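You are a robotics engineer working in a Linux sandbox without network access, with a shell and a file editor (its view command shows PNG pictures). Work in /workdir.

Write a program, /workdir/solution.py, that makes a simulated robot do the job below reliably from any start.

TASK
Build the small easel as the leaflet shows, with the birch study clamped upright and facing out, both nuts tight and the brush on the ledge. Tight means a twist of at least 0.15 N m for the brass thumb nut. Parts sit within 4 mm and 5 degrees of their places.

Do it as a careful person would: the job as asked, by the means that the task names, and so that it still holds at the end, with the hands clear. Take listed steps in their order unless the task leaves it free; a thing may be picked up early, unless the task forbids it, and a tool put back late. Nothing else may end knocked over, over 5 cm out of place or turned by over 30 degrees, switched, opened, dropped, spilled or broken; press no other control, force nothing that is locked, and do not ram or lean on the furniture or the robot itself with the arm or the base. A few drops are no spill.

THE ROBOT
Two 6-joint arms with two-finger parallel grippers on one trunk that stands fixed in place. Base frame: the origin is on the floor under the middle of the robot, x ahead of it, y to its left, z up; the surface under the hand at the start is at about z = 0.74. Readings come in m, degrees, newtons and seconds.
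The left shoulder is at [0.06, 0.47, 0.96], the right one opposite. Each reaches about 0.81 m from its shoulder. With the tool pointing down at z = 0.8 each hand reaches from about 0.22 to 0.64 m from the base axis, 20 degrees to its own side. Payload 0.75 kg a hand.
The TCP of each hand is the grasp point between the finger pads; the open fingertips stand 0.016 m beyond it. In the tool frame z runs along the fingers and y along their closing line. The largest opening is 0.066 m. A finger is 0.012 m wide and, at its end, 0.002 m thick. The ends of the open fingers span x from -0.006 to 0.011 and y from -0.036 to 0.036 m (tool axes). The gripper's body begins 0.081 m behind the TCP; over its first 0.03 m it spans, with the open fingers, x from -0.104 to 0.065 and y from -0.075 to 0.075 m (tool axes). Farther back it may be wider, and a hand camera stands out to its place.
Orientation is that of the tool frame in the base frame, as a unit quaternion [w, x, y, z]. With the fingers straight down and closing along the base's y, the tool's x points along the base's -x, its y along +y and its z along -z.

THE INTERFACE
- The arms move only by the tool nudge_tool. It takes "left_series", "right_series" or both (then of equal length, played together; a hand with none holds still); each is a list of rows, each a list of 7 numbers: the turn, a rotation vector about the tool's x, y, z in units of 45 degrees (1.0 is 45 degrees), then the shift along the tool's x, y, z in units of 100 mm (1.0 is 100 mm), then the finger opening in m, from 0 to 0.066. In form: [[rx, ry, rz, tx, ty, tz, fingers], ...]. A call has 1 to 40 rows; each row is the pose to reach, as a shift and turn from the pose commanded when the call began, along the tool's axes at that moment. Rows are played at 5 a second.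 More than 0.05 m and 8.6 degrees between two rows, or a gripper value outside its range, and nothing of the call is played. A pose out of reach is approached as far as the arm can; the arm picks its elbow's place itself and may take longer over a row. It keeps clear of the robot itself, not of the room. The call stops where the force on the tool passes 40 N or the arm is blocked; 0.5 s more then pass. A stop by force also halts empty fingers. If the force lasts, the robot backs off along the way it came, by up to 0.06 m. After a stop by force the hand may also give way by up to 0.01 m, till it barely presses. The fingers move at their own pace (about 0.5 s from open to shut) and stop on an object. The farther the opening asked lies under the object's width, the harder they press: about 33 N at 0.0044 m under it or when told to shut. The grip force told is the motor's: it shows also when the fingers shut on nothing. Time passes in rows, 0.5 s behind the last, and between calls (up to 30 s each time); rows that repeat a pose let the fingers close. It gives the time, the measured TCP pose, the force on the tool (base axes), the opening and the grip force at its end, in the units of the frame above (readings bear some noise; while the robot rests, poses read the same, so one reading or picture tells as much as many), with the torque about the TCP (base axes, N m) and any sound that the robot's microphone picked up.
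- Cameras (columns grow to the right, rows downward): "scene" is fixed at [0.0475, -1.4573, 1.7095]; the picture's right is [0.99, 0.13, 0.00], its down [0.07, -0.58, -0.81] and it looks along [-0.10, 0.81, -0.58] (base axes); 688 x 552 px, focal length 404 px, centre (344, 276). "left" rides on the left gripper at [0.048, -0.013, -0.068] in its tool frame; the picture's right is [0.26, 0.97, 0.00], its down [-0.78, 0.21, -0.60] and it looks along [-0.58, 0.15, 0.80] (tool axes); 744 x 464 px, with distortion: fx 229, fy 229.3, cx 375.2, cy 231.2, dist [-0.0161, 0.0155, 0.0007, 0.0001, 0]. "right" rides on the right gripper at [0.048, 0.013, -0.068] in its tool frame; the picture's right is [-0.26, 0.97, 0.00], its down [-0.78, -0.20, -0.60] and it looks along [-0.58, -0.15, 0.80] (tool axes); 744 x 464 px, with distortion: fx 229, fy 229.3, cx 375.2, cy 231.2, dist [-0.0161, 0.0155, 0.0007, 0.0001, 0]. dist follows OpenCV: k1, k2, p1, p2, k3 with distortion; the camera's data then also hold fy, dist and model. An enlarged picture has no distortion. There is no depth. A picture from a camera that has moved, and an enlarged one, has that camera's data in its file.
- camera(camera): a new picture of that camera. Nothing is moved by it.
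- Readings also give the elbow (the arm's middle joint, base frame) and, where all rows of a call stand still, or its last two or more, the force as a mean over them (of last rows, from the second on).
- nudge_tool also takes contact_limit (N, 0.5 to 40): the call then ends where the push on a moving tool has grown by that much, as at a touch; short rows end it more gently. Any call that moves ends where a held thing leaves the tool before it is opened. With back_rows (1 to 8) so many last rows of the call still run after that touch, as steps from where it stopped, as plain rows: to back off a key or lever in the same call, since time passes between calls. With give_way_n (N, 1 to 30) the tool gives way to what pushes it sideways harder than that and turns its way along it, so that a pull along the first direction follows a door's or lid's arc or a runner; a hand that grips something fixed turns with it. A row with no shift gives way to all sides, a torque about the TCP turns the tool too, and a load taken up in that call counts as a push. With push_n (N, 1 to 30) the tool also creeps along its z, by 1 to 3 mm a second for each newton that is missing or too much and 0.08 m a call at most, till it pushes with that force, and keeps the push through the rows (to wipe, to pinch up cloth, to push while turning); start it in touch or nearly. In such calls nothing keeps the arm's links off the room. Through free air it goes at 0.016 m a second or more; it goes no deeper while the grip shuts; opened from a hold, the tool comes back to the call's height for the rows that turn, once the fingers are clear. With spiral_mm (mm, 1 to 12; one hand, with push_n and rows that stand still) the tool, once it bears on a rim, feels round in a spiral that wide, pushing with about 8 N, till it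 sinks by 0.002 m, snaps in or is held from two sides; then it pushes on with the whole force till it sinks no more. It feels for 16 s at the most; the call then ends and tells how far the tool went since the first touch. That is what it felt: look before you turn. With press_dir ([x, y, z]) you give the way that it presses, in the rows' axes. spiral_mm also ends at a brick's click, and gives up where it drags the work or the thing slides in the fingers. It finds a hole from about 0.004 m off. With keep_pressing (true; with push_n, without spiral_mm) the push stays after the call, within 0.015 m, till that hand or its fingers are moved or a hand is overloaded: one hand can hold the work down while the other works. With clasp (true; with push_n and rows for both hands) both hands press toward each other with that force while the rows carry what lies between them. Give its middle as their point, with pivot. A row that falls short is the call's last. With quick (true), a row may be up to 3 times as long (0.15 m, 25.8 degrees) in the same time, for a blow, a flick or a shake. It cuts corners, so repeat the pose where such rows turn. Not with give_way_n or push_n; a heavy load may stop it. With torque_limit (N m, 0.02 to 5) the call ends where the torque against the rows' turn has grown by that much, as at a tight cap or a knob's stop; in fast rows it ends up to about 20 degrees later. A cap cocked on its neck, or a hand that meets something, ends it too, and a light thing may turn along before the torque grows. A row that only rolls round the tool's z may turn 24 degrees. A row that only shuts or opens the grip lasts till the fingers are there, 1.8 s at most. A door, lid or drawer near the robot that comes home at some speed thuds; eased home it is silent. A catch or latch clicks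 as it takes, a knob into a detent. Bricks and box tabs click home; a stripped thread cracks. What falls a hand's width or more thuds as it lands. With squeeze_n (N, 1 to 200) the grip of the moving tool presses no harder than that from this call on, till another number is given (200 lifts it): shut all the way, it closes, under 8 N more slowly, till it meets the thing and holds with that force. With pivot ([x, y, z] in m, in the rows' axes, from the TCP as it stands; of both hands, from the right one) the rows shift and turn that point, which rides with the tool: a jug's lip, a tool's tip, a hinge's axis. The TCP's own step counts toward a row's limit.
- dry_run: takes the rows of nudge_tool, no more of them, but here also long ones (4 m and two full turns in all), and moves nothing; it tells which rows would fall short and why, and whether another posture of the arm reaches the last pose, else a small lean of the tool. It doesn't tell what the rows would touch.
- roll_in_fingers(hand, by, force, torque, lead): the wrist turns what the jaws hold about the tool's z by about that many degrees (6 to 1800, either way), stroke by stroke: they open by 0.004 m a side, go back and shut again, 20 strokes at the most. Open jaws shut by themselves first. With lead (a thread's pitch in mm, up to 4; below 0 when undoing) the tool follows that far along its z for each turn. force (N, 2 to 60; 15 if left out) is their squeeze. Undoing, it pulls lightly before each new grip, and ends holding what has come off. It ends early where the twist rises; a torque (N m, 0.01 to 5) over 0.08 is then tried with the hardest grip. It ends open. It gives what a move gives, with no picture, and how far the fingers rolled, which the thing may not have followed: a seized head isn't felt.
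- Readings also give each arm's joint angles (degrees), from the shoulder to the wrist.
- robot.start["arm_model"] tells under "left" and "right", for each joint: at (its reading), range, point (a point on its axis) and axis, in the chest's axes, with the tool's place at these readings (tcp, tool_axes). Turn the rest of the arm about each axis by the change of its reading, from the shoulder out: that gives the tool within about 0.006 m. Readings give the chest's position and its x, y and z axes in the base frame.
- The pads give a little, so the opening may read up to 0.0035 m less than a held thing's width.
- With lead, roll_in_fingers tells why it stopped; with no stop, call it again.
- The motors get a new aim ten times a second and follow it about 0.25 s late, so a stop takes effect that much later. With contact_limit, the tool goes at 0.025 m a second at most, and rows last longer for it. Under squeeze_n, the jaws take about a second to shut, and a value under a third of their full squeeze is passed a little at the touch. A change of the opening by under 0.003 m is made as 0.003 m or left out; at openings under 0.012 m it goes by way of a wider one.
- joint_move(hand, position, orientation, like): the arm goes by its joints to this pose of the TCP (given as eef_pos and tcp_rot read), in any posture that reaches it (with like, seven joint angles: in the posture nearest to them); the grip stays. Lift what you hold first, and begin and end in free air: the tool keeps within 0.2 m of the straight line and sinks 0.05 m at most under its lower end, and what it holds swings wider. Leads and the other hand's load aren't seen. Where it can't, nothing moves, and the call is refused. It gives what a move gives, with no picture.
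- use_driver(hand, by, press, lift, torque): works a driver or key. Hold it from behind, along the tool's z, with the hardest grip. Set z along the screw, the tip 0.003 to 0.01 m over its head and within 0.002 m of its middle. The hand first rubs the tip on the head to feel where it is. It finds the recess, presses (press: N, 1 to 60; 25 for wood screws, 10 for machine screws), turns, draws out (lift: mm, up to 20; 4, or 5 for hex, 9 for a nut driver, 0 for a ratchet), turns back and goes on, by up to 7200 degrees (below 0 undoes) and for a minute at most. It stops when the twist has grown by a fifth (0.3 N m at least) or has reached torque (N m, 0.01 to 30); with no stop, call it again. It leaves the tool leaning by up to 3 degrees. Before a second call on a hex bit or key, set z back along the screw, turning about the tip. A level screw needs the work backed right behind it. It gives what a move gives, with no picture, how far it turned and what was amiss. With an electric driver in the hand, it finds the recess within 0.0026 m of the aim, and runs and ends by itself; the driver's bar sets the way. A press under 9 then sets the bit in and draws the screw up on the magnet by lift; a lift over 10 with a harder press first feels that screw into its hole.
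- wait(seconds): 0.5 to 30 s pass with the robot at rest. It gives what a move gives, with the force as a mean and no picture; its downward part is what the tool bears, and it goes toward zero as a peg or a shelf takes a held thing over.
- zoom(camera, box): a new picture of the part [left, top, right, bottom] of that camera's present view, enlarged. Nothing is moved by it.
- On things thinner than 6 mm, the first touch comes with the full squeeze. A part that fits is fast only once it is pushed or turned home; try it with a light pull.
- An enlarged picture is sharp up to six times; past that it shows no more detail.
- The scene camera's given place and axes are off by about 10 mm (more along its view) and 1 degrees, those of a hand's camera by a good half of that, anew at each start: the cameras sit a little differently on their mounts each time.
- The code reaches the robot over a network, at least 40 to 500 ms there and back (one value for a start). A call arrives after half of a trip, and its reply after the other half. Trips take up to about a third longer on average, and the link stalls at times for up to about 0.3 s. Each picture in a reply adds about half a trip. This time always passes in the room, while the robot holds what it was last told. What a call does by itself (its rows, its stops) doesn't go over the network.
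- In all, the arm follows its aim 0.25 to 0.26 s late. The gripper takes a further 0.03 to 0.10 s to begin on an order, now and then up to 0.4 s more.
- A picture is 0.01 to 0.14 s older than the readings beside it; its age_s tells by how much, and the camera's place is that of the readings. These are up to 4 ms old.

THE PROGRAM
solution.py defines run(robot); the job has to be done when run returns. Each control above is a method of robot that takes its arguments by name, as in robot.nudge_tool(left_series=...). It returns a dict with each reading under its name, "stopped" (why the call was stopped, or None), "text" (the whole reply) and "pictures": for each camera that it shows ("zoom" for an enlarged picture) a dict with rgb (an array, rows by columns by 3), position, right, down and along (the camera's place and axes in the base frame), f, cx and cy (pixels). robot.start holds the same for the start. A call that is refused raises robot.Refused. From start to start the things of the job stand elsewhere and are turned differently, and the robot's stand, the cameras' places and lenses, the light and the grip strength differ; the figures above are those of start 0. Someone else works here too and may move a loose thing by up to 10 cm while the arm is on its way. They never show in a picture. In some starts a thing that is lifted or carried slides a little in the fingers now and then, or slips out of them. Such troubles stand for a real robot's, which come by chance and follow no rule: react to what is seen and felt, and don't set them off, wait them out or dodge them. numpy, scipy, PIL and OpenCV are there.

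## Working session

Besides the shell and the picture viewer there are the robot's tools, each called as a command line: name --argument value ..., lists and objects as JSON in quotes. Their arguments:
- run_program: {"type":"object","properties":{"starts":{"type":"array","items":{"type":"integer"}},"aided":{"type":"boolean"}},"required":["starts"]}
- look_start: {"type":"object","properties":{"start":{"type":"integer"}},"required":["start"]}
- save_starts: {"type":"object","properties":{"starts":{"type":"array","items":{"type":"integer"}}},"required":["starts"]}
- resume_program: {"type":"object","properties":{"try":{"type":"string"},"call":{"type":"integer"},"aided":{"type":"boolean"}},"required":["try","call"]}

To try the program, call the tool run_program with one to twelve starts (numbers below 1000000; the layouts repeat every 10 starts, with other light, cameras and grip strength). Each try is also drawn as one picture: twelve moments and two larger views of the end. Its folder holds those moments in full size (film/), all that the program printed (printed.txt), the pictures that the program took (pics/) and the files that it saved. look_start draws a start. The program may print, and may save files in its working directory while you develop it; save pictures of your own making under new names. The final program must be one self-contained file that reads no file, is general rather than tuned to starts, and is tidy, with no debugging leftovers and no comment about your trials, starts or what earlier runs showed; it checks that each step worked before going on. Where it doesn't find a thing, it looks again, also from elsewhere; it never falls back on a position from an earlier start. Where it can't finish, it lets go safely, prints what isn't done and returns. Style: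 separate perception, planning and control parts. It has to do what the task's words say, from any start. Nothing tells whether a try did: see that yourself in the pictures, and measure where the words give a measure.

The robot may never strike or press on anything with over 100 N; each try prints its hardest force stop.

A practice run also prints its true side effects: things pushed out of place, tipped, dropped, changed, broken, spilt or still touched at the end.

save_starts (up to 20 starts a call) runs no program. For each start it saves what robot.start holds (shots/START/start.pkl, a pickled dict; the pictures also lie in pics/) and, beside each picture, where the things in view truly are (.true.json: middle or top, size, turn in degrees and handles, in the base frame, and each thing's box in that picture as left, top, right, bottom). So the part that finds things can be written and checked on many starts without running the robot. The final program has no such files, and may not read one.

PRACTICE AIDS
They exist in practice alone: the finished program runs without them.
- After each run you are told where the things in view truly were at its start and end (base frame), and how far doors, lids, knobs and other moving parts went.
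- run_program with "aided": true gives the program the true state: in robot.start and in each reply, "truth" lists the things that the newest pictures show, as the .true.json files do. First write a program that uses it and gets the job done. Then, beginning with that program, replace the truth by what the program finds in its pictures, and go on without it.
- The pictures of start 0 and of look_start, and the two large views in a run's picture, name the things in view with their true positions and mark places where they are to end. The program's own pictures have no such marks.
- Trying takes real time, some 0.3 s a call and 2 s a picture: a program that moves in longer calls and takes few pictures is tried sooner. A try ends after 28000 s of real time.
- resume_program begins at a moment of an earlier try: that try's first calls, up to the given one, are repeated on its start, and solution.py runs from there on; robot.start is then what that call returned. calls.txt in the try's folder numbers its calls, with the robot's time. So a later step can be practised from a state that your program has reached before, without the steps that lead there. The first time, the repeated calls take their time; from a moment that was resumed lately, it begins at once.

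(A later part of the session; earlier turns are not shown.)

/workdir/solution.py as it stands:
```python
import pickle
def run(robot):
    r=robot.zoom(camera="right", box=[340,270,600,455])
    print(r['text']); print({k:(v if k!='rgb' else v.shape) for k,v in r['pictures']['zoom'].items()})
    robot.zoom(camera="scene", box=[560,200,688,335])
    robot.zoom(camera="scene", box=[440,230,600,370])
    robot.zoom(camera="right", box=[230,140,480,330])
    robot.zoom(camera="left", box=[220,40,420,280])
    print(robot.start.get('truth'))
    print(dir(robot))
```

View /workdir/pics/leaf.png

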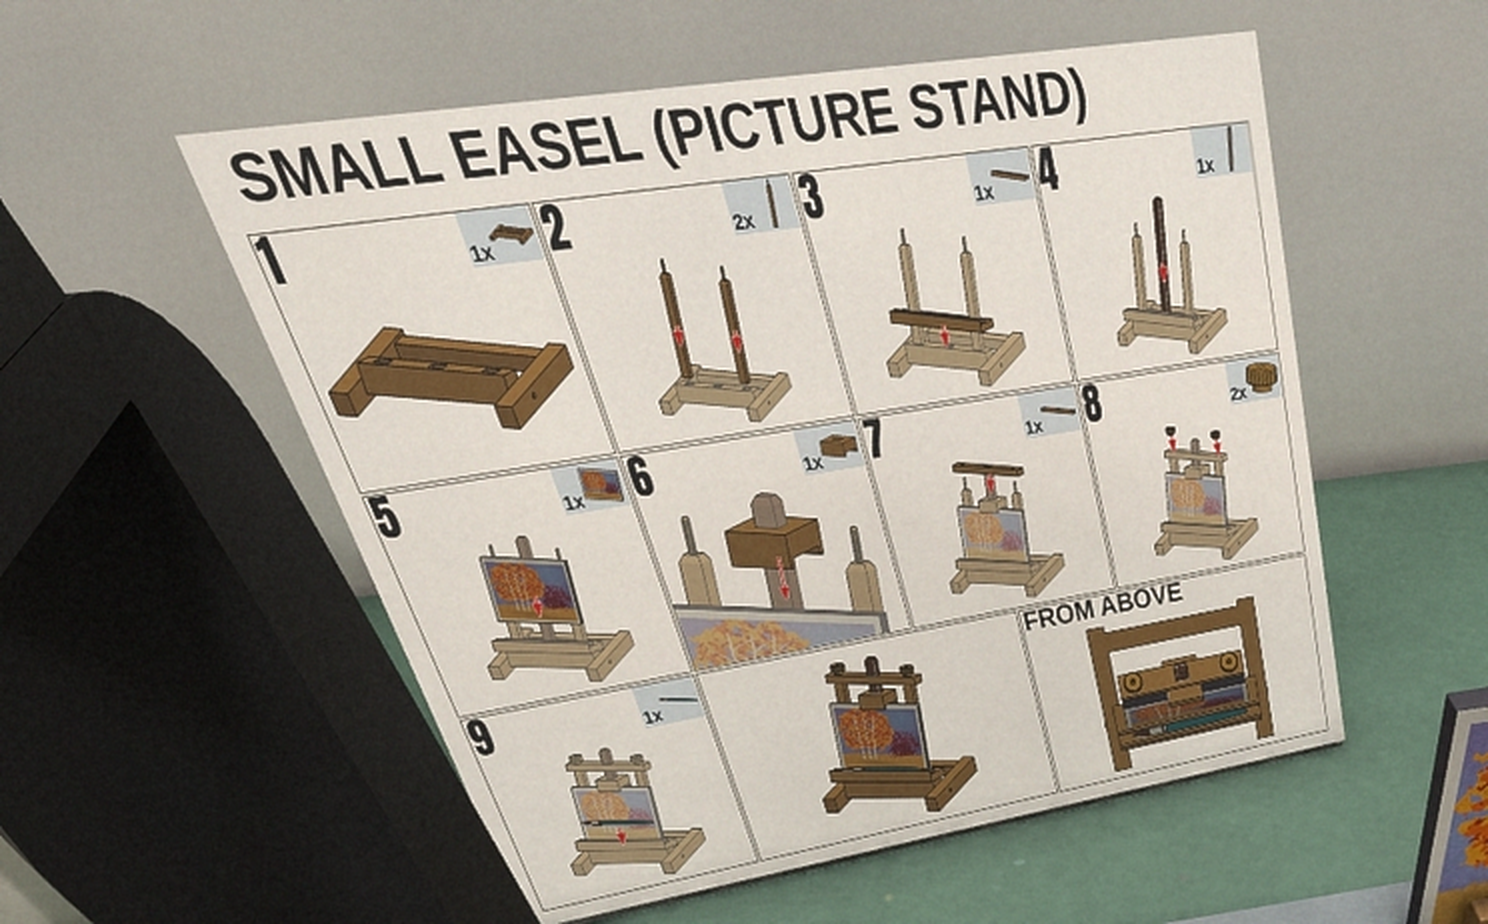

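View /workdir/runs/002_start0/pics/003_zoom.png

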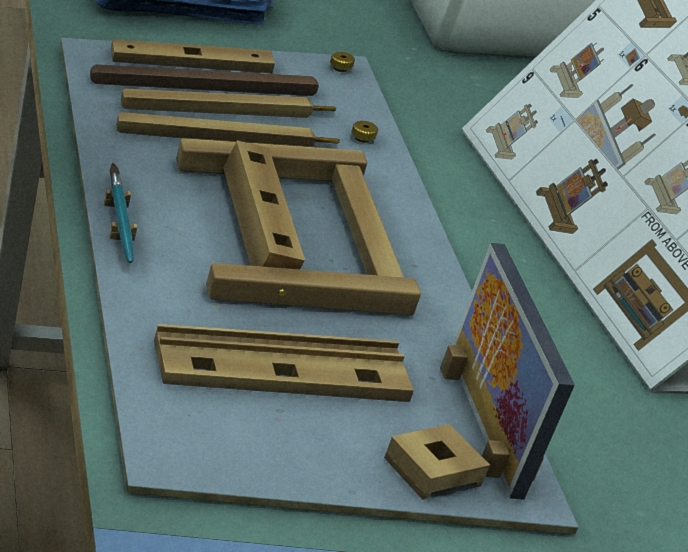

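View /workdir/runs/002_start0/pics/004_zoom.png

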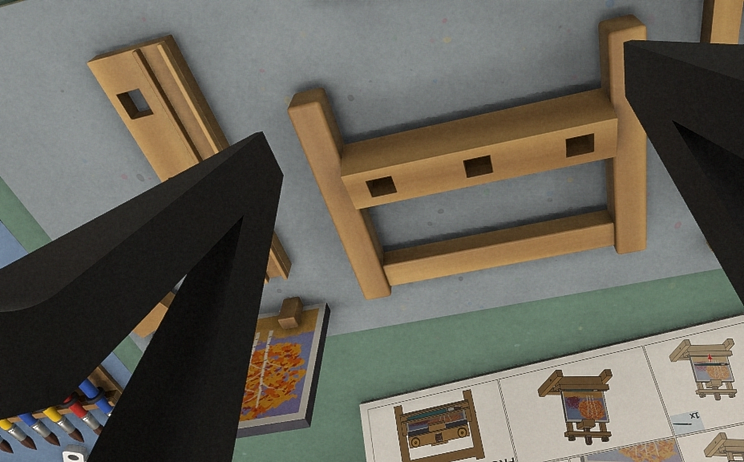

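View /workdir/runs/002_start0/pics/005_zoom.png

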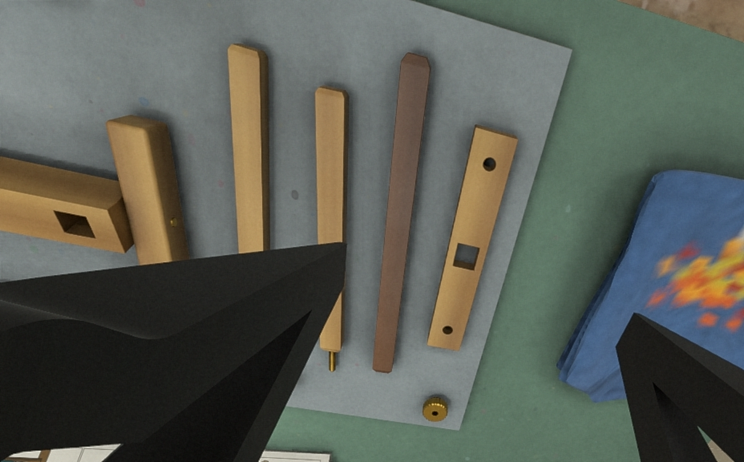

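```bash
cd /workdir; mkdir -p dev; cat > dev/lib0.py <<'E'
import time, pickle, json
import numpy as np
from scipy.spatial.transform import Rotation as Rot
np.set_printoptions(precision=4, suppress=True, linewidth=160)
def q2R(q): return Rot.from_quat([q[1],q[2],q[3],q[0]]).as_matrix()
def R2q(R):
    q=Rot.from_matrix(R).as_quat(); return [float(q[3]),float(q[0]),float(q[1]),float(q[2])]
def rv(v,deg=True): return Rot.from_rotvec(np.array(v,float),degrees=deg).as_matrix()
DOWN=np.diag([-1.,1,-1])
class Arm:
    def __init__(s,robot,side):
        s.robot=robot; s.side=side; s.read(robot.start); s.cp=s.p.copy(); s.cR=s.R.copy(); s.w=0.066
    def read(s,r):
        s.p=np.array(r[s.side+'_eef_pos']); s.R=q2R(r[s.side+'_tcp_rot']); s.r=r
    def go(s,p,R,w=None,step=0.04,ang=8.0,hold=0,**kw):
        p=np.array(p,float)
        if w is not None: s.w=w
        d=s.cR.T@(p-s.cp); v=Rot.from_matrix(s.cR.T@R).as_rotvec(degrees=True)
        n=max(1,int(np.ceil(max(np.linalg.norm(d)/step,np.linalg.norm(v)/ang))))
        rows=[list(map(float,[*(v*k/n/45),*(d*k/n/0.1),s.w])) for k in range(1,n+1)]
        rows+= [rows[-1]]*hold
        t=time.time()
        r=s.robot.nudge_tool(**{s.side+'_series':rows},**kw)
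        s.cp=p; s.cR=R; s.read(r)
        print('go',s.side,p,'err',(s.p-p)*1000,Rot.from_matrix(s.R@R.T).as_rotvec(degrees=True),'stop',r['stopped'],'pics',list(r.get('pictures',{})),'t',round(time.time()-t,2),'F',r[s.side+'_ft_force'])
        return r
E
cat dev/lib0.py > solution.py; cat >> solution.py <<'E'
def run(robot):
    R=Arm(robot,'right'); L=Arm(robot,'left')
    r=R.go([0.5,-0.1,0.98],DOWN@rv([0,20,0]))
    print(r['text']); print(r.keys())
    r=R.go([0.55,-0.1,0.98],rv([0,-25,0])@DOWN)
    print(r['text'])
    r=robot.camera(camera='right')
    print(r['text']); print(r.keys())
    r=robot.dry_run(right_series=[[0,0,0,-3,0,0,0.066]])
    print(r['text']); print(r.keys())
E
```

```text
(no output)
```

run_program --starts '[0]'

```text
start 0: the program ran to its end; ended at 3 s after 4 calls; force stops 0; side effects: none; picture: runs/003_start0/film.png
truly, at the start (base frame, m): easel upright middle [0.475, 0.051, 0.759], turned -92.0 degrees; easel upright middle [0.485, 0.109, 0.759], turned -88.0 degrees; easel mast middle [0.465, 0.157, 0.759], turned -89.0 degrees; easel ledge middle [0.463, -0.33, 0.761], turned -179.0 degrees; birch study middle [0.625, -0.375, 0.813], turned -90.0 degrees; easel clamp block middle [0.565, -0.442, 0.763], turned 113.0 degrees; easel head rail middle [0.46, 0.212, 0.758], turned -1.0 degrees; sable brush middle [0.345, -0.12, 0.765], turned -112.0 degrees; brass thumb nut middle [0.629, 0.217, 0.759], turned -128.0 degrees; brass thumb nut middle [0.621, 0.068, 0.759], turned -179.0 degrees; easel base middle [0.507, -0.12, 0.774], turned -90.0 degrees; easel work board middle [0.49, -0.12, 0.759], turned -90.0 degrees; folded painting t-shirt middle [0.47, 0.415, 0.771], turned -89.0 degrees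; folded painting t-shirt middle [0.48, 0.419, 0.75], turned -91.0 degrees
truly, at the end (base frame, m): easel upright middle [0.475, 0.051, 0.759], turned -92.0 degrees; easel upright middle [0.485, 0.109, 0.759], turned -88.0 degrees; easel mast middle [0.465, 0.157, 0.759], turned -89.0 degrees; easel ledge middle [0.463, -0.33, 0.761], turned -179.0 degrees; birch study middle [0.625, -0.375, 0.813], turned -90.0 degrees; easel clamp block middle [0.565, -0.442, 0.763], turned 113.0 degrees; easel head rail middle [0.46, 0.212, 0.758], turned -1.0 degrees; sable brush middle [0.345, -0.12, 0.765], turned -112.0 degrees; brass thumb nut middle [0.629, 0.217, 0.759], turned -128.0 degrees; brass thumb nut middle [0.621, 0.068, 0.759], turned -179.0 degrees; easel base middle [0.507, -0.12, 0.774], turned -90.0 degrees; easel work board middle [0.49, -0.12, 0.759], turned -90.0 degrees; folded painting t-shirt middle [0.47, 0.415, 0.771], turned -89.0 degrees; folded painting t-shirt middle [0.48, 0.419, 0.75], turned -91.0 degrees; easel leaflet middle [0.857, -0.085, 0.873], turned -83.0 degrees
 [-0.007, 0.002, 1.0, 0.007]
left_ft_force: [1.9, 0.4, 0.6]
left_wrist_torque: [-0.01, 0.07, -0.05]
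left_width: 0.0659
left_finger_force: 0.1
left_joint angles: [41.6, 11.9, 0.0, 82.1, 0.0, 87.1, 41.4]
left_elbow: [0.1501, 0.39, 1.2411]
right_eef_pos: [0.4372, -0.1101, 1.0026]
right_tcp_rot: [-0.114, 0.001, 0.993, -0.008]
right_ft_force: [0.2, 0.3, 0.9]
right_wrist_torque: [-0.04, 0.04, -0.02]
right_width: 0.0659
right_finger_force: 0.2
right_joint angles: [40.6, 52.9, 0.0, 16.9, 9.2, 120.5, 44.7]
right_elbow: [0.2689, -0.2909, 1.0929]
right hand out of reach, approached as far as the arm can: row 4 (row 4: the arm is stretched; short by 0.033 m and 4.0 degrees)
right joints allow a turn about the tool's z of: [130.0, -220.0]
chest position: [-0.0002, -0.0, 0.9601]
chest axes: [[1.0, 0.0, 0.0], [0.0, 1.0, 0.0], [0.0, 0.0, 1.0]]
dict_keys(['stopped', 'text', 'clock', 'left_eef_pos', 'left_tcp_rot', 'left_ft_force', 'left_wrist_torque', 'left_width', 'left_finger_force', 'left_joint angles', 'left_elbow', 'right_eef_pos', 'right_tcp_rot', 'right_ft_force', 'right_wrist_torque', 'right_width', 'right_finger_force', 'right_joint angles', 'right_elbow', 'right hand out of reach, approached as far as the arm can', "right joints allow a turn about the tool's z of", 'chest position', 'chest axes', 'pictures'])
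go right [ 0.55 -0.1   0.98] err [-62.3  -9.9  24.5] [-1.0318 -5.9622 -0.1114] stop None pics [] t 0.97 F [5.2, 5.0, 0.2]
clock: 3.2
left_eef_pos: [0.3705, 0.1942, 1.0206]
left_tcp_rot: [-0.007, 0.002, 1.0, 0.007]
left_ft_force: [2.3, 0.3, 0.2]
left_wrist_torque: [0.03, 0.05, -0.03]
left_width: 0.0659
left_finger_force: 0.1
left_joint angles: [41.6, 11.9, 0.0, 82.2, 0.0, 87.1, 41.4]
left_elbow: [0.1501, 0.39, 1.2411]
right_eef_pos: [0.4877, -0.1099, 1.0045]
right_tcp_rot: [0.267, -0.001, 0.964, -0.009]
right_ft_force: [5.2, 5.0, 0.2]
right_wrist_torque: [-0.01, 0.05, 0.01]
right_width: 0.0659
right_finger_force: 0.0
right_joint angles: [48.2, 26.8, 0.0, 68.0, -25.5, 66.4, 54.5]
right_elbow: [0.1859, -0.3302, 1.2009]
right joints allow a turn about the tool's z of: [120.0, -230.0]
chest position: [-0.0002, -0.0, 0.9601]
chest axes: [[1.0, 0.0, 0.0], [0.0, 1.0, 0.0], [0.0, 0.0, 1.0]]
taken
dict_keys(['stopped', 'text', 'taken', 'pictures'])
right hand would fall short: row 1 (row 1: the arm is stretched; short by 0.205 m and 0.0 degrees; no clear posture reaches the last pose from here)
dict_keys(['stopped', 'text', 'right hand would fall short', 'pictures'])
```

```bash
cd /workdir; cat > solution.py <<'E'
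import numpy as np
def run(robot):
    p=robot.start['pictures']['scene']
    print(p['position'],p['along'],p['f'],p['rgb'].shape)
    P=np.array([[x,y,z] for x in (0.24,0.76) for y in (-0.52,0.42) for z in (0.74,0.85)])-p['position']
    u=p['f']*(P@p['right'])/(P@p['along'])+p['cx']; v=p['f']*(P@p['down'])/(P@p['along'])+p['cy']
    box=[int(max(u.min(),0)),int(max(v.min(),0)),int(min(u.max(),687)),int(min(v.max(),551))]
    robot.zoom(camera="scene", box=box)
    print(box, robot.start['left_eef_pos'], robot.start['right_eef_pos'], robot.start['chest position'], robot.start['arm_model']['left']['point'][1])
E
```

```text
(no output)
```

run_program --starts '[1,2,3,4,5,6,7,8,9]' --aided true

```text
start 1: the program ran to its end; ended at 0 s after 1 calls; force stops 0; side effects: none; picture: runs/004_start1/film.png
truly, at the start (base frame, m): easel upright middle [0.425, 0.101, 0.759], turned -92.0 degrees; easel upright middle [0.435, 0.159, 0.759], turned -88.0 degrees; easel mast middle [0.415, 0.207, 0.759], turned -89.0 degrees; easel ledge middle [0.444, -0.265, 0.761], turned -177.0 degrees; birch study middle [0.575, -0.325, 0.813], turned -90.0 degrees; easel clamp block middle [0.432, -0.358, 0.763], turned 95.0 degrees; easel head rail middle [0.376, 0.279, 0.758], turned -6.0 degrees; sable brush middle [0.295, -0.07, 0.765], turned -110.0 degrees; brass thumb nut middle [0.625, 0.13, 0.752], turned -89.0 degrees; easel base middle [0.457, -0.07, 0.774], turned -90.0 degrees; easel work board middle [0.44, -0.07, 0.759], turned -90.0 degrees; folded painting t-shirt middle [0.42, 0.465, 0.771], turned -89.0 degrees; folded painting t-shirt middle [0.43, 0.469, 0.75], turned -91.0 degrees
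truly, at the end (base frame, m): easel upright middle [0.425, 0.101, 0.759], turned -92.0 degrees; easel upright middle [0.435, 0.159, 0.759], turned -88.0 degrees; easel mast middle [0.415, 0.207, 0.759], turned -89.0 degrees; easel ledge middle [0.444, -0.265, 0.761], turned -177.0 degrees; birch study middle [0.575, -0.325, 0.813], turned -90.0 degrees; easel clamp block middle [0.432, -0.358, 0.763], turned 95.0 degrees; easel head rail middle [0.376, 0.279, 0.758], turned -6.0 degrees; sable brush middle [0.295, -0.07, 0.765], turned -110.0 degrees; brass thumb nut middle [0.602, 0.033, 0.759], turned -106.0 degrees; brass thumb nut middle [0.625, 0.13, 0.752], turned -89.0 degrees; easel base middle [0.457, -0.07, 0.774], turned -90.0 degrees; easel work board middle [0.44, -0.07, 0.759], turned -90.0 degrees; folded painting t-shirt middle [0.42, 0.465, 0.771], turned -89.0 degrees; folded painting t-shirt middle [0.43, 0.469, 0.75], turned -91.0 degrees
[-1.1989 -1.4496  2.1031] [ 0.3426  0.6865 -0.6414] 488.3 (552, 688, 3)
[427, 156, 653, 300] [0.3602, 0.2127, 1.0552] [0.3269, -0.1336, 1.0404] [-0.0002, -0.0001, 0.9599] [0.06, 0.47, 0.0]

start 2: the program ran to its end; ended at 0 s after 1 calls; force stops 0; side effects: none; picture: runs/004_start2/film.png
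truly, at the start (base frame, m): easel upright middle [0.475, 0.101, 0.759], turned -92.0 degrees; easel upright middle [0.485, 0.159, 0.759], turned -88.0 degrees; easel mast middle [0.465, 0.207, 0.759], turned -89.0 degrees; easel ledge middle [0.352, -0.338, 0.761], turned -102.0 degrees; birch study middle [0.625, -0.325, 0.813], turned -90.0 degrees; easel clamp block middle [0.493, -0.419, 0.763], turned -13.0 degrees; easel head rail middle [0.46, 0.262, 0.758], turned -1.0 degrees; sable brush middle [0.345, -0.07, 0.765], turned -94.0 degrees; brass thumb nut middle [0.372, 0.046, 0.759], turned -84.0 degrees; brass thumb nut middle [0.673, 0.243, 0.752], turned 85.0 degrees; easel base middle [0.507, -0.07, 0.774], turned -90.0 degrees; easel work board middle [0.49, -0.07, 0.759], turned -90.0 degrees; folded painting t-shirt middle [0.47, 0.465, 0.771], turned -89.0 degrees
truly, at the end (base frame, m): easel upright middle [0.475, 0.101, 0.759], turned -92.0 degrees; easel upright middle [0.485, 0.159, 0.759], turned -88.0 degrees; easel mast middle [0.465, 0.207, 0.759], turned -89.0 degrees; easel ledge middle [0.352, -0.338, 0.761], turned -102.0 degrees; birch study middle [0.625, -0.325, 0.813], turned -90.0 degrees; easel clamp block middle [0.493, -0.419, 0.763], turned -13.0 degrees; easel head rail middle [0.46, 0.262, 0.758], turned -1.0 degrees; sable brush middle [0.345, -0.07, 0.765], turned -94.0 degrees; brass thumb nut middle [0.372, 0.046, 0.759], turned -84.0 degrees; brass thumb nut middle [0.673, 0.243, 0.752], turned 85.0 degrees; easel base middle [0.507, -0.07, 0.774], turned -90.0 degrees; easel work board middle [0.49, -0.07, 0.759], turned -90.0 degrees; folded painting t-shirt middle [0.47, 0.465, 0.771], turned -89.0 degrees
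[0.1569 1.5257 1.9893] [-0.1608 -0.7753 -0.6108] 469.4 (552, 688, 3)
[81, 211, 254, 400] [0.3198, 0.1508, 1.0484] [0.3377, -0.1019, 1.0217] [0.0, 0.0002, 0.96] [0.06, 0.47, 0.0]

start 3: the program ran to its end; ended at 1 s after 1 calls; force stops 0; side effects: none; picture: runs/004_start3/film.png
truly, at the start (base frame, m): easel upright middle [0.475, 0.151, 0.759], turned -92.0 degrees; easel upright middle [0.485, 0.209, 0.759], turned -88.0 degrees; easel mast middle [0.465, 0.257, 0.759], turned -89.0 degrees; easel ledge middle [0.407, -0.23, 0.761], turned -21.0 degrees; birch study middle [0.625, -0.275, 0.813], turned -90.0 degrees; easel clamp block middle [0.384, -0.393, 0.759], turned -35.0 degrees; easel head rail middle [0.46, 0.312, 0.758], turned -1.0 degrees; sable brush middle [0.345, -0.02, 0.765], turned -107.0 degrees; brass thumb nut middle [0.656, 0.227, 0.759], turned -164.0 degrees; brass thumb nut middle [0.655, 0.118, 0.759], turned 71.0 degrees; easel base middle [0.507, -0.02, 0.774], turned -90.0 degrees; easel work board middle [0.49, -0.02, 0.759], turned -90.0 degrees; folded painting t-shirt middle [0.47, 0.515, 0.771], turned -89.0 degrees; folded painting t-shirt middle [0.48, 0.519, 0.75], turned -91.0 degrees
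truly, at the end (base frame, m): easel upright middle [0.475, 0.151, 0.759], turned -92.0 degrees; easel upright middle [0.485, 0.209, 0.759], turned -88.0 degrees; easel mast middle [0.465, 0.257, 0.759], turned -89.0 degrees; easel ledge middle [0.407, -0.23, 0.761], turned -21.0 degrees; birch study middle [0.625, -0.275, 0.813], turned -90.0 degrees; easel clamp block middle [0.384, -0.393, 0.759], turned -35.0 degrees; easel head rail middle [0.46, 0.312, 0.758], turned -1.0 degrees; sable brush middle [0.345, -0.02, 0.765], turned -107.0 degrees; brass thumb nut middle [0.656, 0.227, 0.759], turned -164.0 degrees; brass thumb nut middle [0.655, 0.118, 0.759], turned 71.0 degrees; easel base middle [0.507, -0.02, 0.774], turned -90.0 degrees; easel work board middle [0.49, -0.02, 0.759], turned -90.0 degrees; folded painting t-shirt middle [0.47, 0.515, 0.771], turned -89.0 degrees; folded painting t-shirt middle [0.48, 0.519, 0.75], turned -91.0 degrees
[-0.4935  1.2183  1.9095] [ 0.0792 -0.7808 -0.6197] 383.2 (552, 688, 3)
[19, 218, 244, 379] [0.3598, 0.2127, 1.0324] [0.3427, -0.0801, 0.9723] [-0.0, -0.0, 0.96] [0.06, 0.47, 0.0]

start 4: the program ran to its end; ended at 0 s after 1 calls; force stops 0; side effects: none; picture: runs/004_start4/film.png
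truly, at the start (base frame, m): easel upright middle [0.475, 0.151, 0.759], turned -92.0 degrees; easel upright middle [0.485, 0.209, 0.759], turned -88.0 degrees; easel mast middle [0.465, 0.257, 0.759], turned -89.0 degrees; easel ledge middle [0.337, -0.31, 0.761], turned -93.0 degrees; birch study middle [0.625, -0.275, 0.813], turned -90.0 degrees; easel clamp block middle [0.572, -0.311, 0.763], turned 15.0 degrees; easel head rail middle [0.443, 0.327, 0.758], turned 178.0 degrees; sable brush middle [0.345, -0.02, 0.765], turned -106.0 degrees; brass thumb nut middle [0.634, 0.204, 0.759], turned -67.0 degrees; brass thumb nut middle [0.661, 0.132, 0.759], turned 148.0 degrees; easel base middle [0.507, -0.02, 0.774], turned -90.0 degrees; easel work board middle [0.49, -0.02, 0.759], turned -90.0 degrees; folded painting t-shirt middle [0.47, 0.515, 0.771], turned -89.0 degrees; folded painting t-shirt middle [0.48, 0.519, 0.75], turned -91.0 degrees
truly, at the end (base frame, m): easel upright middle [0.475, 0.151, 0.759], turned -92.0 degrees; easel upright middle [0.485, 0.209, 0.759], turned -88.0 degrees; easel mast middle [0.465, 0.257, 0.759], turned -89.0 degrees; easel ledge middle [0.337, -0.31, 0.761], turned -93.0 degrees; birch study middle [0.625, -0.275, 0.813], turned -90.0 degrees; easel clamp block middle [0.572, -0.311, 0.763], turned 15.0 degrees; easel head rail middle [0.443, 0.327, 0.758], turned 178.0 degrees; sable brush middle [0.345, -0.02, 0.765], turned -106.0 degrees; brass thumb nut middle [0.634, 0.204, 0.759], turned -67.0 degrees; brass thumb nut middle [0.661, 0.132, 0.759], turned 148.0 degrees; easel base middle [0.507, -0.02, 0.774], turned -90.0 degrees; easel work board middle [0.49, -0.02, 0.759], turned -90.0 degrees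; folded painting t-shirt middle [0.47, 0.515, 0.771], turned -89.0 degrees; folded painting t-shirt middle [0.48, 0.519, 0.75], turned -91.0 degrees
[0.07   1.0397 2.0679] [-0.125  -0.5967 -0.7927] 380.0 (552, 688, 3)
[99, 186, 264, 401] [0.4113, 0.3428, 1.0278] [0.3379, -0.099, 0.9726] [-0.0001, 0.0002, 0.9599] [0.06, 0.47, 0.0]

start 5: the program ran to its end; ended at 0 s after 1 calls; force stops 0; side effects: none; picture: runs/004_start5/film.png
truly, at the start (base frame, m): easel upright middle [0.425, 0.051, 0.759], turned -92.0 degrees; easel upright middle [0.435, 0.109, 0.759], turned -88.0 degrees; easel mast middle [0.415, 0.157, 0.759], turned -89.0 degrees; easel ledge middle [0.405, -0.334, 0.761], turned 1.0 degrees; birch study middle [0.575, -0.375, 0.813], turned -90.0 degrees; easel clamp block middle [0.339, -0.421, 0.763], turned 13.0 degrees; easel head rail middle [0.476, 0.202, 0.758], turned 178.0 degrees; sable brush middle [0.295, -0.12, 0.765], turned -104.0 degrees; brass thumb nut middle [0.582, 0.014, 0.759], turned 165.0 degrees; brass thumb nut middle [0.325, 0.214, 0.759], turned 86.0 degrees; easel base middle [0.457, -0.12, 0.774], turned -90.0 degrees; easel work board middle [0.44, -0.12, 0.759], turned -90.0 degrees; folded painting t-shirt middle [0.42, 0.415, 0.771], turned -89.0 degrees; folded painting t-shirt middle [0.43, 0.419, 0.75], turned -91.0 degrees
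truly, at the end (base frame, m): easel upright middle [0.425, 0.051, 0.759], turned -92.0 degrees; easel upright middle [0.435, 0.109, 0.759], turned -88.0 degrees; easel mast middle [0.415, 0.157, 0.759], turned -89.0 degrees; easel ledge middle [0.405, -0.334, 0.761], turned 1.0 degrees; birch study middle [0.575, -0.375, 0.813], turned -90.0 degrees; easel clamp block middle [0.339, -0.421, 0.763], turned 13.0 degrees; easel head rail middle [0.476, 0.202, 0.758], turned 178.0 degrees; sable brush middle [0.295, -0.12, 0.765], turned -104.0 degrees; brass thumb nut middle [0.582, 0.014, 0.759], turned 165.0 degrees; brass thumb nut middle [0.325, 0.214, 0.759], turned 86.0 degrees; easel base middle [0.457, -0.12, 0.774], turned -90.0 degrees; easel work board middle [0.44, -0.12, 0.759], turned -90.0 degrees; folded painting t-shirt middle [0.42, 0.415, 0.771], turned -89.0 degrees; folded painting t-shirt middle [0.43, 0.419, 0.75], turned -91.0 degrees
[-1.4828  0.5436  1.9805] [ 0.4805 -0.4452 -0.7556] 463.2 (552, 688, 3)
[9, 74, 263, 223] [0.3229, 0.1462, 1.0411] [0.3667, -0.1986, 1.0086] [0.0, -0.0001, 0.9597] [0.06, 0.47, 0.0]

start 6: the program ran to its end; ended at 0 s after 1 calls; force stops 0; side effects: none; picture: runs/004_start6/film.png
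truly, at the start (base frame, m): easel upright middle [0.525, 0.151, 0.759], turned -92.0 degrees; easel upright middle [0.535, 0.209, 0.759], turned -88.0 degrees; easel mast middle [0.515, 0.257, 0.759], turned -89.0 degrees; easel ledge middle [0.523, -0.238, 0.761], turned 158.0 degrees; birch study middle [0.675, -0.275, 0.813], turned -90.0 degrees; easel clamp block middle [0.443, -0.383, 0.759], turned -15.0 degrees; easel head rail middle [0.569, 0.347, 0.758], turned 177.0 degrees; sable brush middle [0.395, -0.02, 0.765], turned -105.0 degrees; brass thumb nut middle [0.697, 0.331, 0.759], turned -173.0 degrees; brass thumb nut middle [0.416, 0.34, 0.759], turned 169.0 degrees; easel base middle [0.557, -0.02, 0.774], turned -90.0 degrees; easel work board middle [0.54, -0.02, 0.759], turned -90.0 degrees; folded painting t-shirt middle [0.52, 0.515, 0.771], turned -89.0 degrees; folded painting t-shirt middle [0.53, 0.519, 0.75], turned -91.0 degrees
truly, at the end (base frame, m): easel upright middle [0.525, 0.151, 0.759], turned -92.0 degrees; easel upright middle [0.535, 0.209, 0.759], turned -88.0 degrees; easel mast middle [0.515, 0.257, 0.759], turned -89.0 degrees; easel ledge middle [0.523, -0.238, 0.761], turned 158.0 degrees; birch study middle [0.675, -0.275, 0.813], turned -90.0 degrees; easel clamp block middle [0.443, -0.383, 0.759], turned -15.0 degrees; easel head rail middle [0.569, 0.347, 0.758], turned 177.0 degrees; sable brush middle [0.395, -0.02, 0.765], turned -105.0 degrees; brass thumb nut middle [0.697, 0.331, 0.759], turned -173.0 degrees; brass thumb nut middle [0.416, 0.34, 0.759], turned 169.0 degrees; easel base middle [0.557, -0.02, 0.774], turned -90.0 degrees; easel work board middle [0.54, -0.02, 0.759], turned -90.0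 degrees; folded painting t-shirt middle [0.52, 0.515, 0.771], turned -89.0 degrees; folded painting t-shirt middle [0.53, 0.519, 0.75], turned -91.0 degrees
[-1.0000e-03 -1.3673e+00  1.7493e+00] [-0.0704  0.8103 -0.5817] 421.3 (552, 688, 3)
[426, 213, 647, 403] [0.3489, 0.2301, 1.0091] [0.3418, -0.0847, 1.0346] [-0.0001, 0.0, 0.96] [0.06, 0.47, 0.0]

start 7: the program ran to its end; ended at 0 s after 1 calls; force stops 0; side effects: none; picture: runs/004_start7/film.png
truly, at the start (base frame, m): easel upright middle [0.425, 0.101, 0.759], turned -92.0 degrees; easel upright middle [0.435, 0.159, 0.759], turned -88.0 degrees; easel mast middle [0.415, 0.207, 0.759], turned -89.0 degrees; easel ledge middle [0.405, -0.284, 0.761], turned 1.0 degrees; birch study middle [0.575, -0.325, 0.813], turned -90.0 degrees; easel clamp block middle [0.347, -0.451, 0.761], turned 67.0 degrees; easel head rail middle [0.41, 0.262, 0.758], turned -1.0 degrees; sable brush middle [0.295, -0.07, 0.765], turned -107.0 degrees; brass thumb nut middle [0.607, 0.179, 0.759], turned 5.0 degrees; brass thumb nut middle [0.627, -0.096, 0.752], turned -88.0 degrees; easel base middle [0.458, -0.07, 0.774], turned -90.0 degrees; easel work board middle [0.44, -0.07, 0.759], turned -90.0 degrees; folded painting t-shirt middle [0.42, 0.465, 0.771], turned -89.0 degrees; folded painting t-shirt middle [0.43, 0.47, 0.75], turned -91.0 degrees
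truly, at the end (base frame, m): easel upright middle [0.425, 0.101, 0.759], turned -92.0 degrees; easel upright middle [0.435, 0.159, 0.759], turned -88.0 degrees; easel mast middle [0.415, 0.207, 0.759], turned -89.0 degrees; easel ledge middle [0.405, -0.284, 0.761], turned 1.0 degrees; birch study middle [0.575, -0.325, 0.813], turned -90.0 degrees; easel clamp block middle [0.347, -0.451, 0.761], turned 67.0 degrees; easel head rail middle [0.41, 0.262, 0.758], turned -1.0 degrees; sable brush middle [0.295, -0.07, 0.765], turned -107.0 degrees; brass thumb nut middle [0.607, 0.179, 0.759], turned 5.0 degrees; brass thumb nut middle [0.627, -0.096, 0.752], turned -88.0 degrees; easel base middle [0.458, -0.07, 0.774], turned -90.0 degrees; easel work board middle [0.44, -0.07, 0.759], turned -90.0 degrees; folded painting t-shirt middle [0.42, 0.465, 0.771], turned -89.0 degrees; folded painting t-shirt middle [0.43, 0.47, 0.75], turned -91.0 degrees
[0.1084 1.0881 1.9397] [-0.1549 -0.6672 -0.7286] 375.5 (552, 688, 3)
[84, 200, 263, 416] [0.4221, 0.2787, 1.0378] [0.3376, -0.1002, 0.9988] [0.0, -0.0001, 0.96] [0.06, 0.47, 0.0]

start 8: the program ran to its end; ended at 1 s after 1 calls; force stops 0; side effects: none; picture: runs/004_start8/film.png
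truly, at the start (base frame, m): easel upright middle [0.475, 0.151, 0.759], turned -92.0 degrees; easel upright middle [0.485, 0.209, 0.759], turned -88.0 degrees; easel mast middle [0.465, 0.257, 0.759], turned -89.0 degrees; easel ledge middle [0.405, -0.228, 0.761], turned -17.0 degrees; birch study middle [0.625, -0.275, 0.813], turned -90.0 degrees; easel clamp block middle [0.519, -0.344, 0.763], turned 127.0 degrees; easel head rail middle [0.45, 0.332, 0.758], turned -162.0 degrees; sable brush middle [0.345, -0.02, 0.765], turned -107.0 degrees; brass thumb nut middle [0.659, 0.143, 0.759], turned 126.0 degrees; brass thumb nut middle [0.569, 0.324, 0.759], turned -157.0 degrees; easel base middle [0.507, -0.02, 0.774], turned -90.0 degrees; easel work board middle [0.49, -0.02, 0.759], turned -90.0 degrees; folded painting t-shirt middle [0.47, 0.515, 0.771], turned -89.0 degrees; folded painting t-shirt middle [0.48, 0.519, 0.75], turned -91.0 degrees
truly, at the end (base frame, m): easel upright middle [0.475, 0.151, 0.759], turned -92.0 degrees; easel upright middle [0.485, 0.209, 0.759], turned -88.0 degrees; easel mast middle [0.465, 0.257, 0.759], turned -89.0 degrees; easel ledge middle [0.405, -0.228, 0.761], turned -17.0 degrees; birch study middle [0.625, -0.275, 0.813], turned -90.0 degrees; easel clamp block middle [0.519, -0.344, 0.763], turned 127.0 degrees; easel head rail middle [0.45, 0.332, 0.758], turned -162.0 degrees; sable brush middle [0.345, -0.02, 0.765], turned -107.0 degrees; brass thumb nut middle [0.659, 0.143, 0.759], turned 126.0 degrees; brass thumb nut middle [0.569, 0.324, 0.759], turned -157.0 degrees; easel base middle [0.507, -0.02, 0.774], turned -90.0 degrees; easel work board middle [0.49, -0.02, 0.759], turned -90.0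 degrees; folded painting t-shirt middle [0.47, 0.515, 0.771], turned -89.0 degrees; folded painting t-shirt middle [0.48, 0.519, 0.75], turned -91.0 degrees
[0.2466 1.2903 1.7515] [-0.1813 -0.7649 -0.6181] 372.6 (552, 688, 3)
[113, 202, 287, 383] [0.3519, 0.2265, 1.075] [0.2804, -0.0676, 1.0522] [-0.0, 0.0001, 0.96] [0.06, 0.47, 0.0]

start 9: the program ran to its end; ended at 1 s after 1 calls; force stops 0; side effects: none; picture: runs/004_start9/film.png
truly, at the start (base frame, m): easel upright middle [0.425, 0.101, 0.759], turned -92.0 degrees; easel upright middle [0.435, 0.159, 0.759], turned -88.0 degrees; easel mast middle [0.415, 0.207, 0.759], turned -89.0 degrees; easel ledge middle [0.412, -0.246, 0.761], turned -7.0 degrees; birch study middle [0.575, -0.325, 0.813], turned -90.0 degrees; easel clamp block middle [0.311, -0.389, 0.763], turned 147.0 degrees; easel head rail middle [0.41, 0.262, 0.758], turned -1.0 degrees; sable brush middle [0.295, -0.07, 0.765], turned -110.0 degrees; brass thumb nut middle [0.582, -0.095, 0.759], turned 54.0 degrees; easel base middle [0.458, -0.07, 0.774], turned -90.0 degrees; easel work board middle [0.44, -0.07, 0.759], turned -90.0 degrees; folded painting t-shirt middle [0.42, 0.465, 0.771], turned -89.0 degrees; folded painting t-shirt middle [0.43, 0.47, 0.75], turned -91.0 degrees; easel leaflet middle [0.805, -0.118, 0.873], turned -104.0 degrees
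truly, at the end (base frame, m): easel upright middle [0.425, 0.101, 0.759], turned -92.0 degrees; easel upright middle [0.435, 0.159, 0.759], turned -88.0 degrees; easel mast middle [0.415, 0.207, 0.759], turned -89.0 degrees; easel ledge middle [0.412, -0.246, 0.761], turned -7.0 degrees; birch study middle [0.575, -0.325, 0.813], turned -90.0 degrees; easel clamp block middle [0.311, -0.389, 0.763], turned 147.0 degrees; easel head rail middle [0.41, 0.262, 0.758], turned -1.0 degrees; sable brush middle [0.295, -0.07, 0.765], turned -110.0 degrees; brass thumb nut middle [0.609, 0.08, 0.759], turned 64.0 degrees; brass thumb nut middle [0.582, -0.095, 0.759], turned 54.0 degrees; easel base middle [0.458, -0.07, 0.774], turned -90.0 degrees; easel work board middle [0.44, -0.07, 0.759], turned -90.0 degrees; folded painting t-shirt middle [0.42, 0.465, 0.771], turned -89.0 degrees; folded painting t-shirt middle [0.43, 0.47, 0.75], turned -91.0 degrees; easel leaflet middle [0.805, -0.118, 0.873], turned -104.0 degrees
[-1.0247  1.3809  2.1279] [ 0.2627 -0.7529 -0.6035] 488.9 (552, 688, 3)
[3, 199, 237, 355] [0.3575, 0.217, 1.0642] [0.3842, -0.1606, 0.973] [0.0, -0.0001, 0.9599] [0.06, 0.47, 0.0]
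```

```bash
cd /workdir; python3 -c "
from PIL import Image
for g,ss in enumerate([(1,2,3,4),(5,6,7,8,9)]):
    W=Image.new('RGB',(688*(2 if g==0 else 3),552*2))
    for k,s in enumerate(ss):
        n=2 if g==0 else 3
        W.paste(Image.open(f'runs/004_start{s}/pics/001_zoom.png'),((k%n)*688,(k//n)*552))
    W.save(f'pics/lay{g}.png')
"
```

```text
(no output)
```

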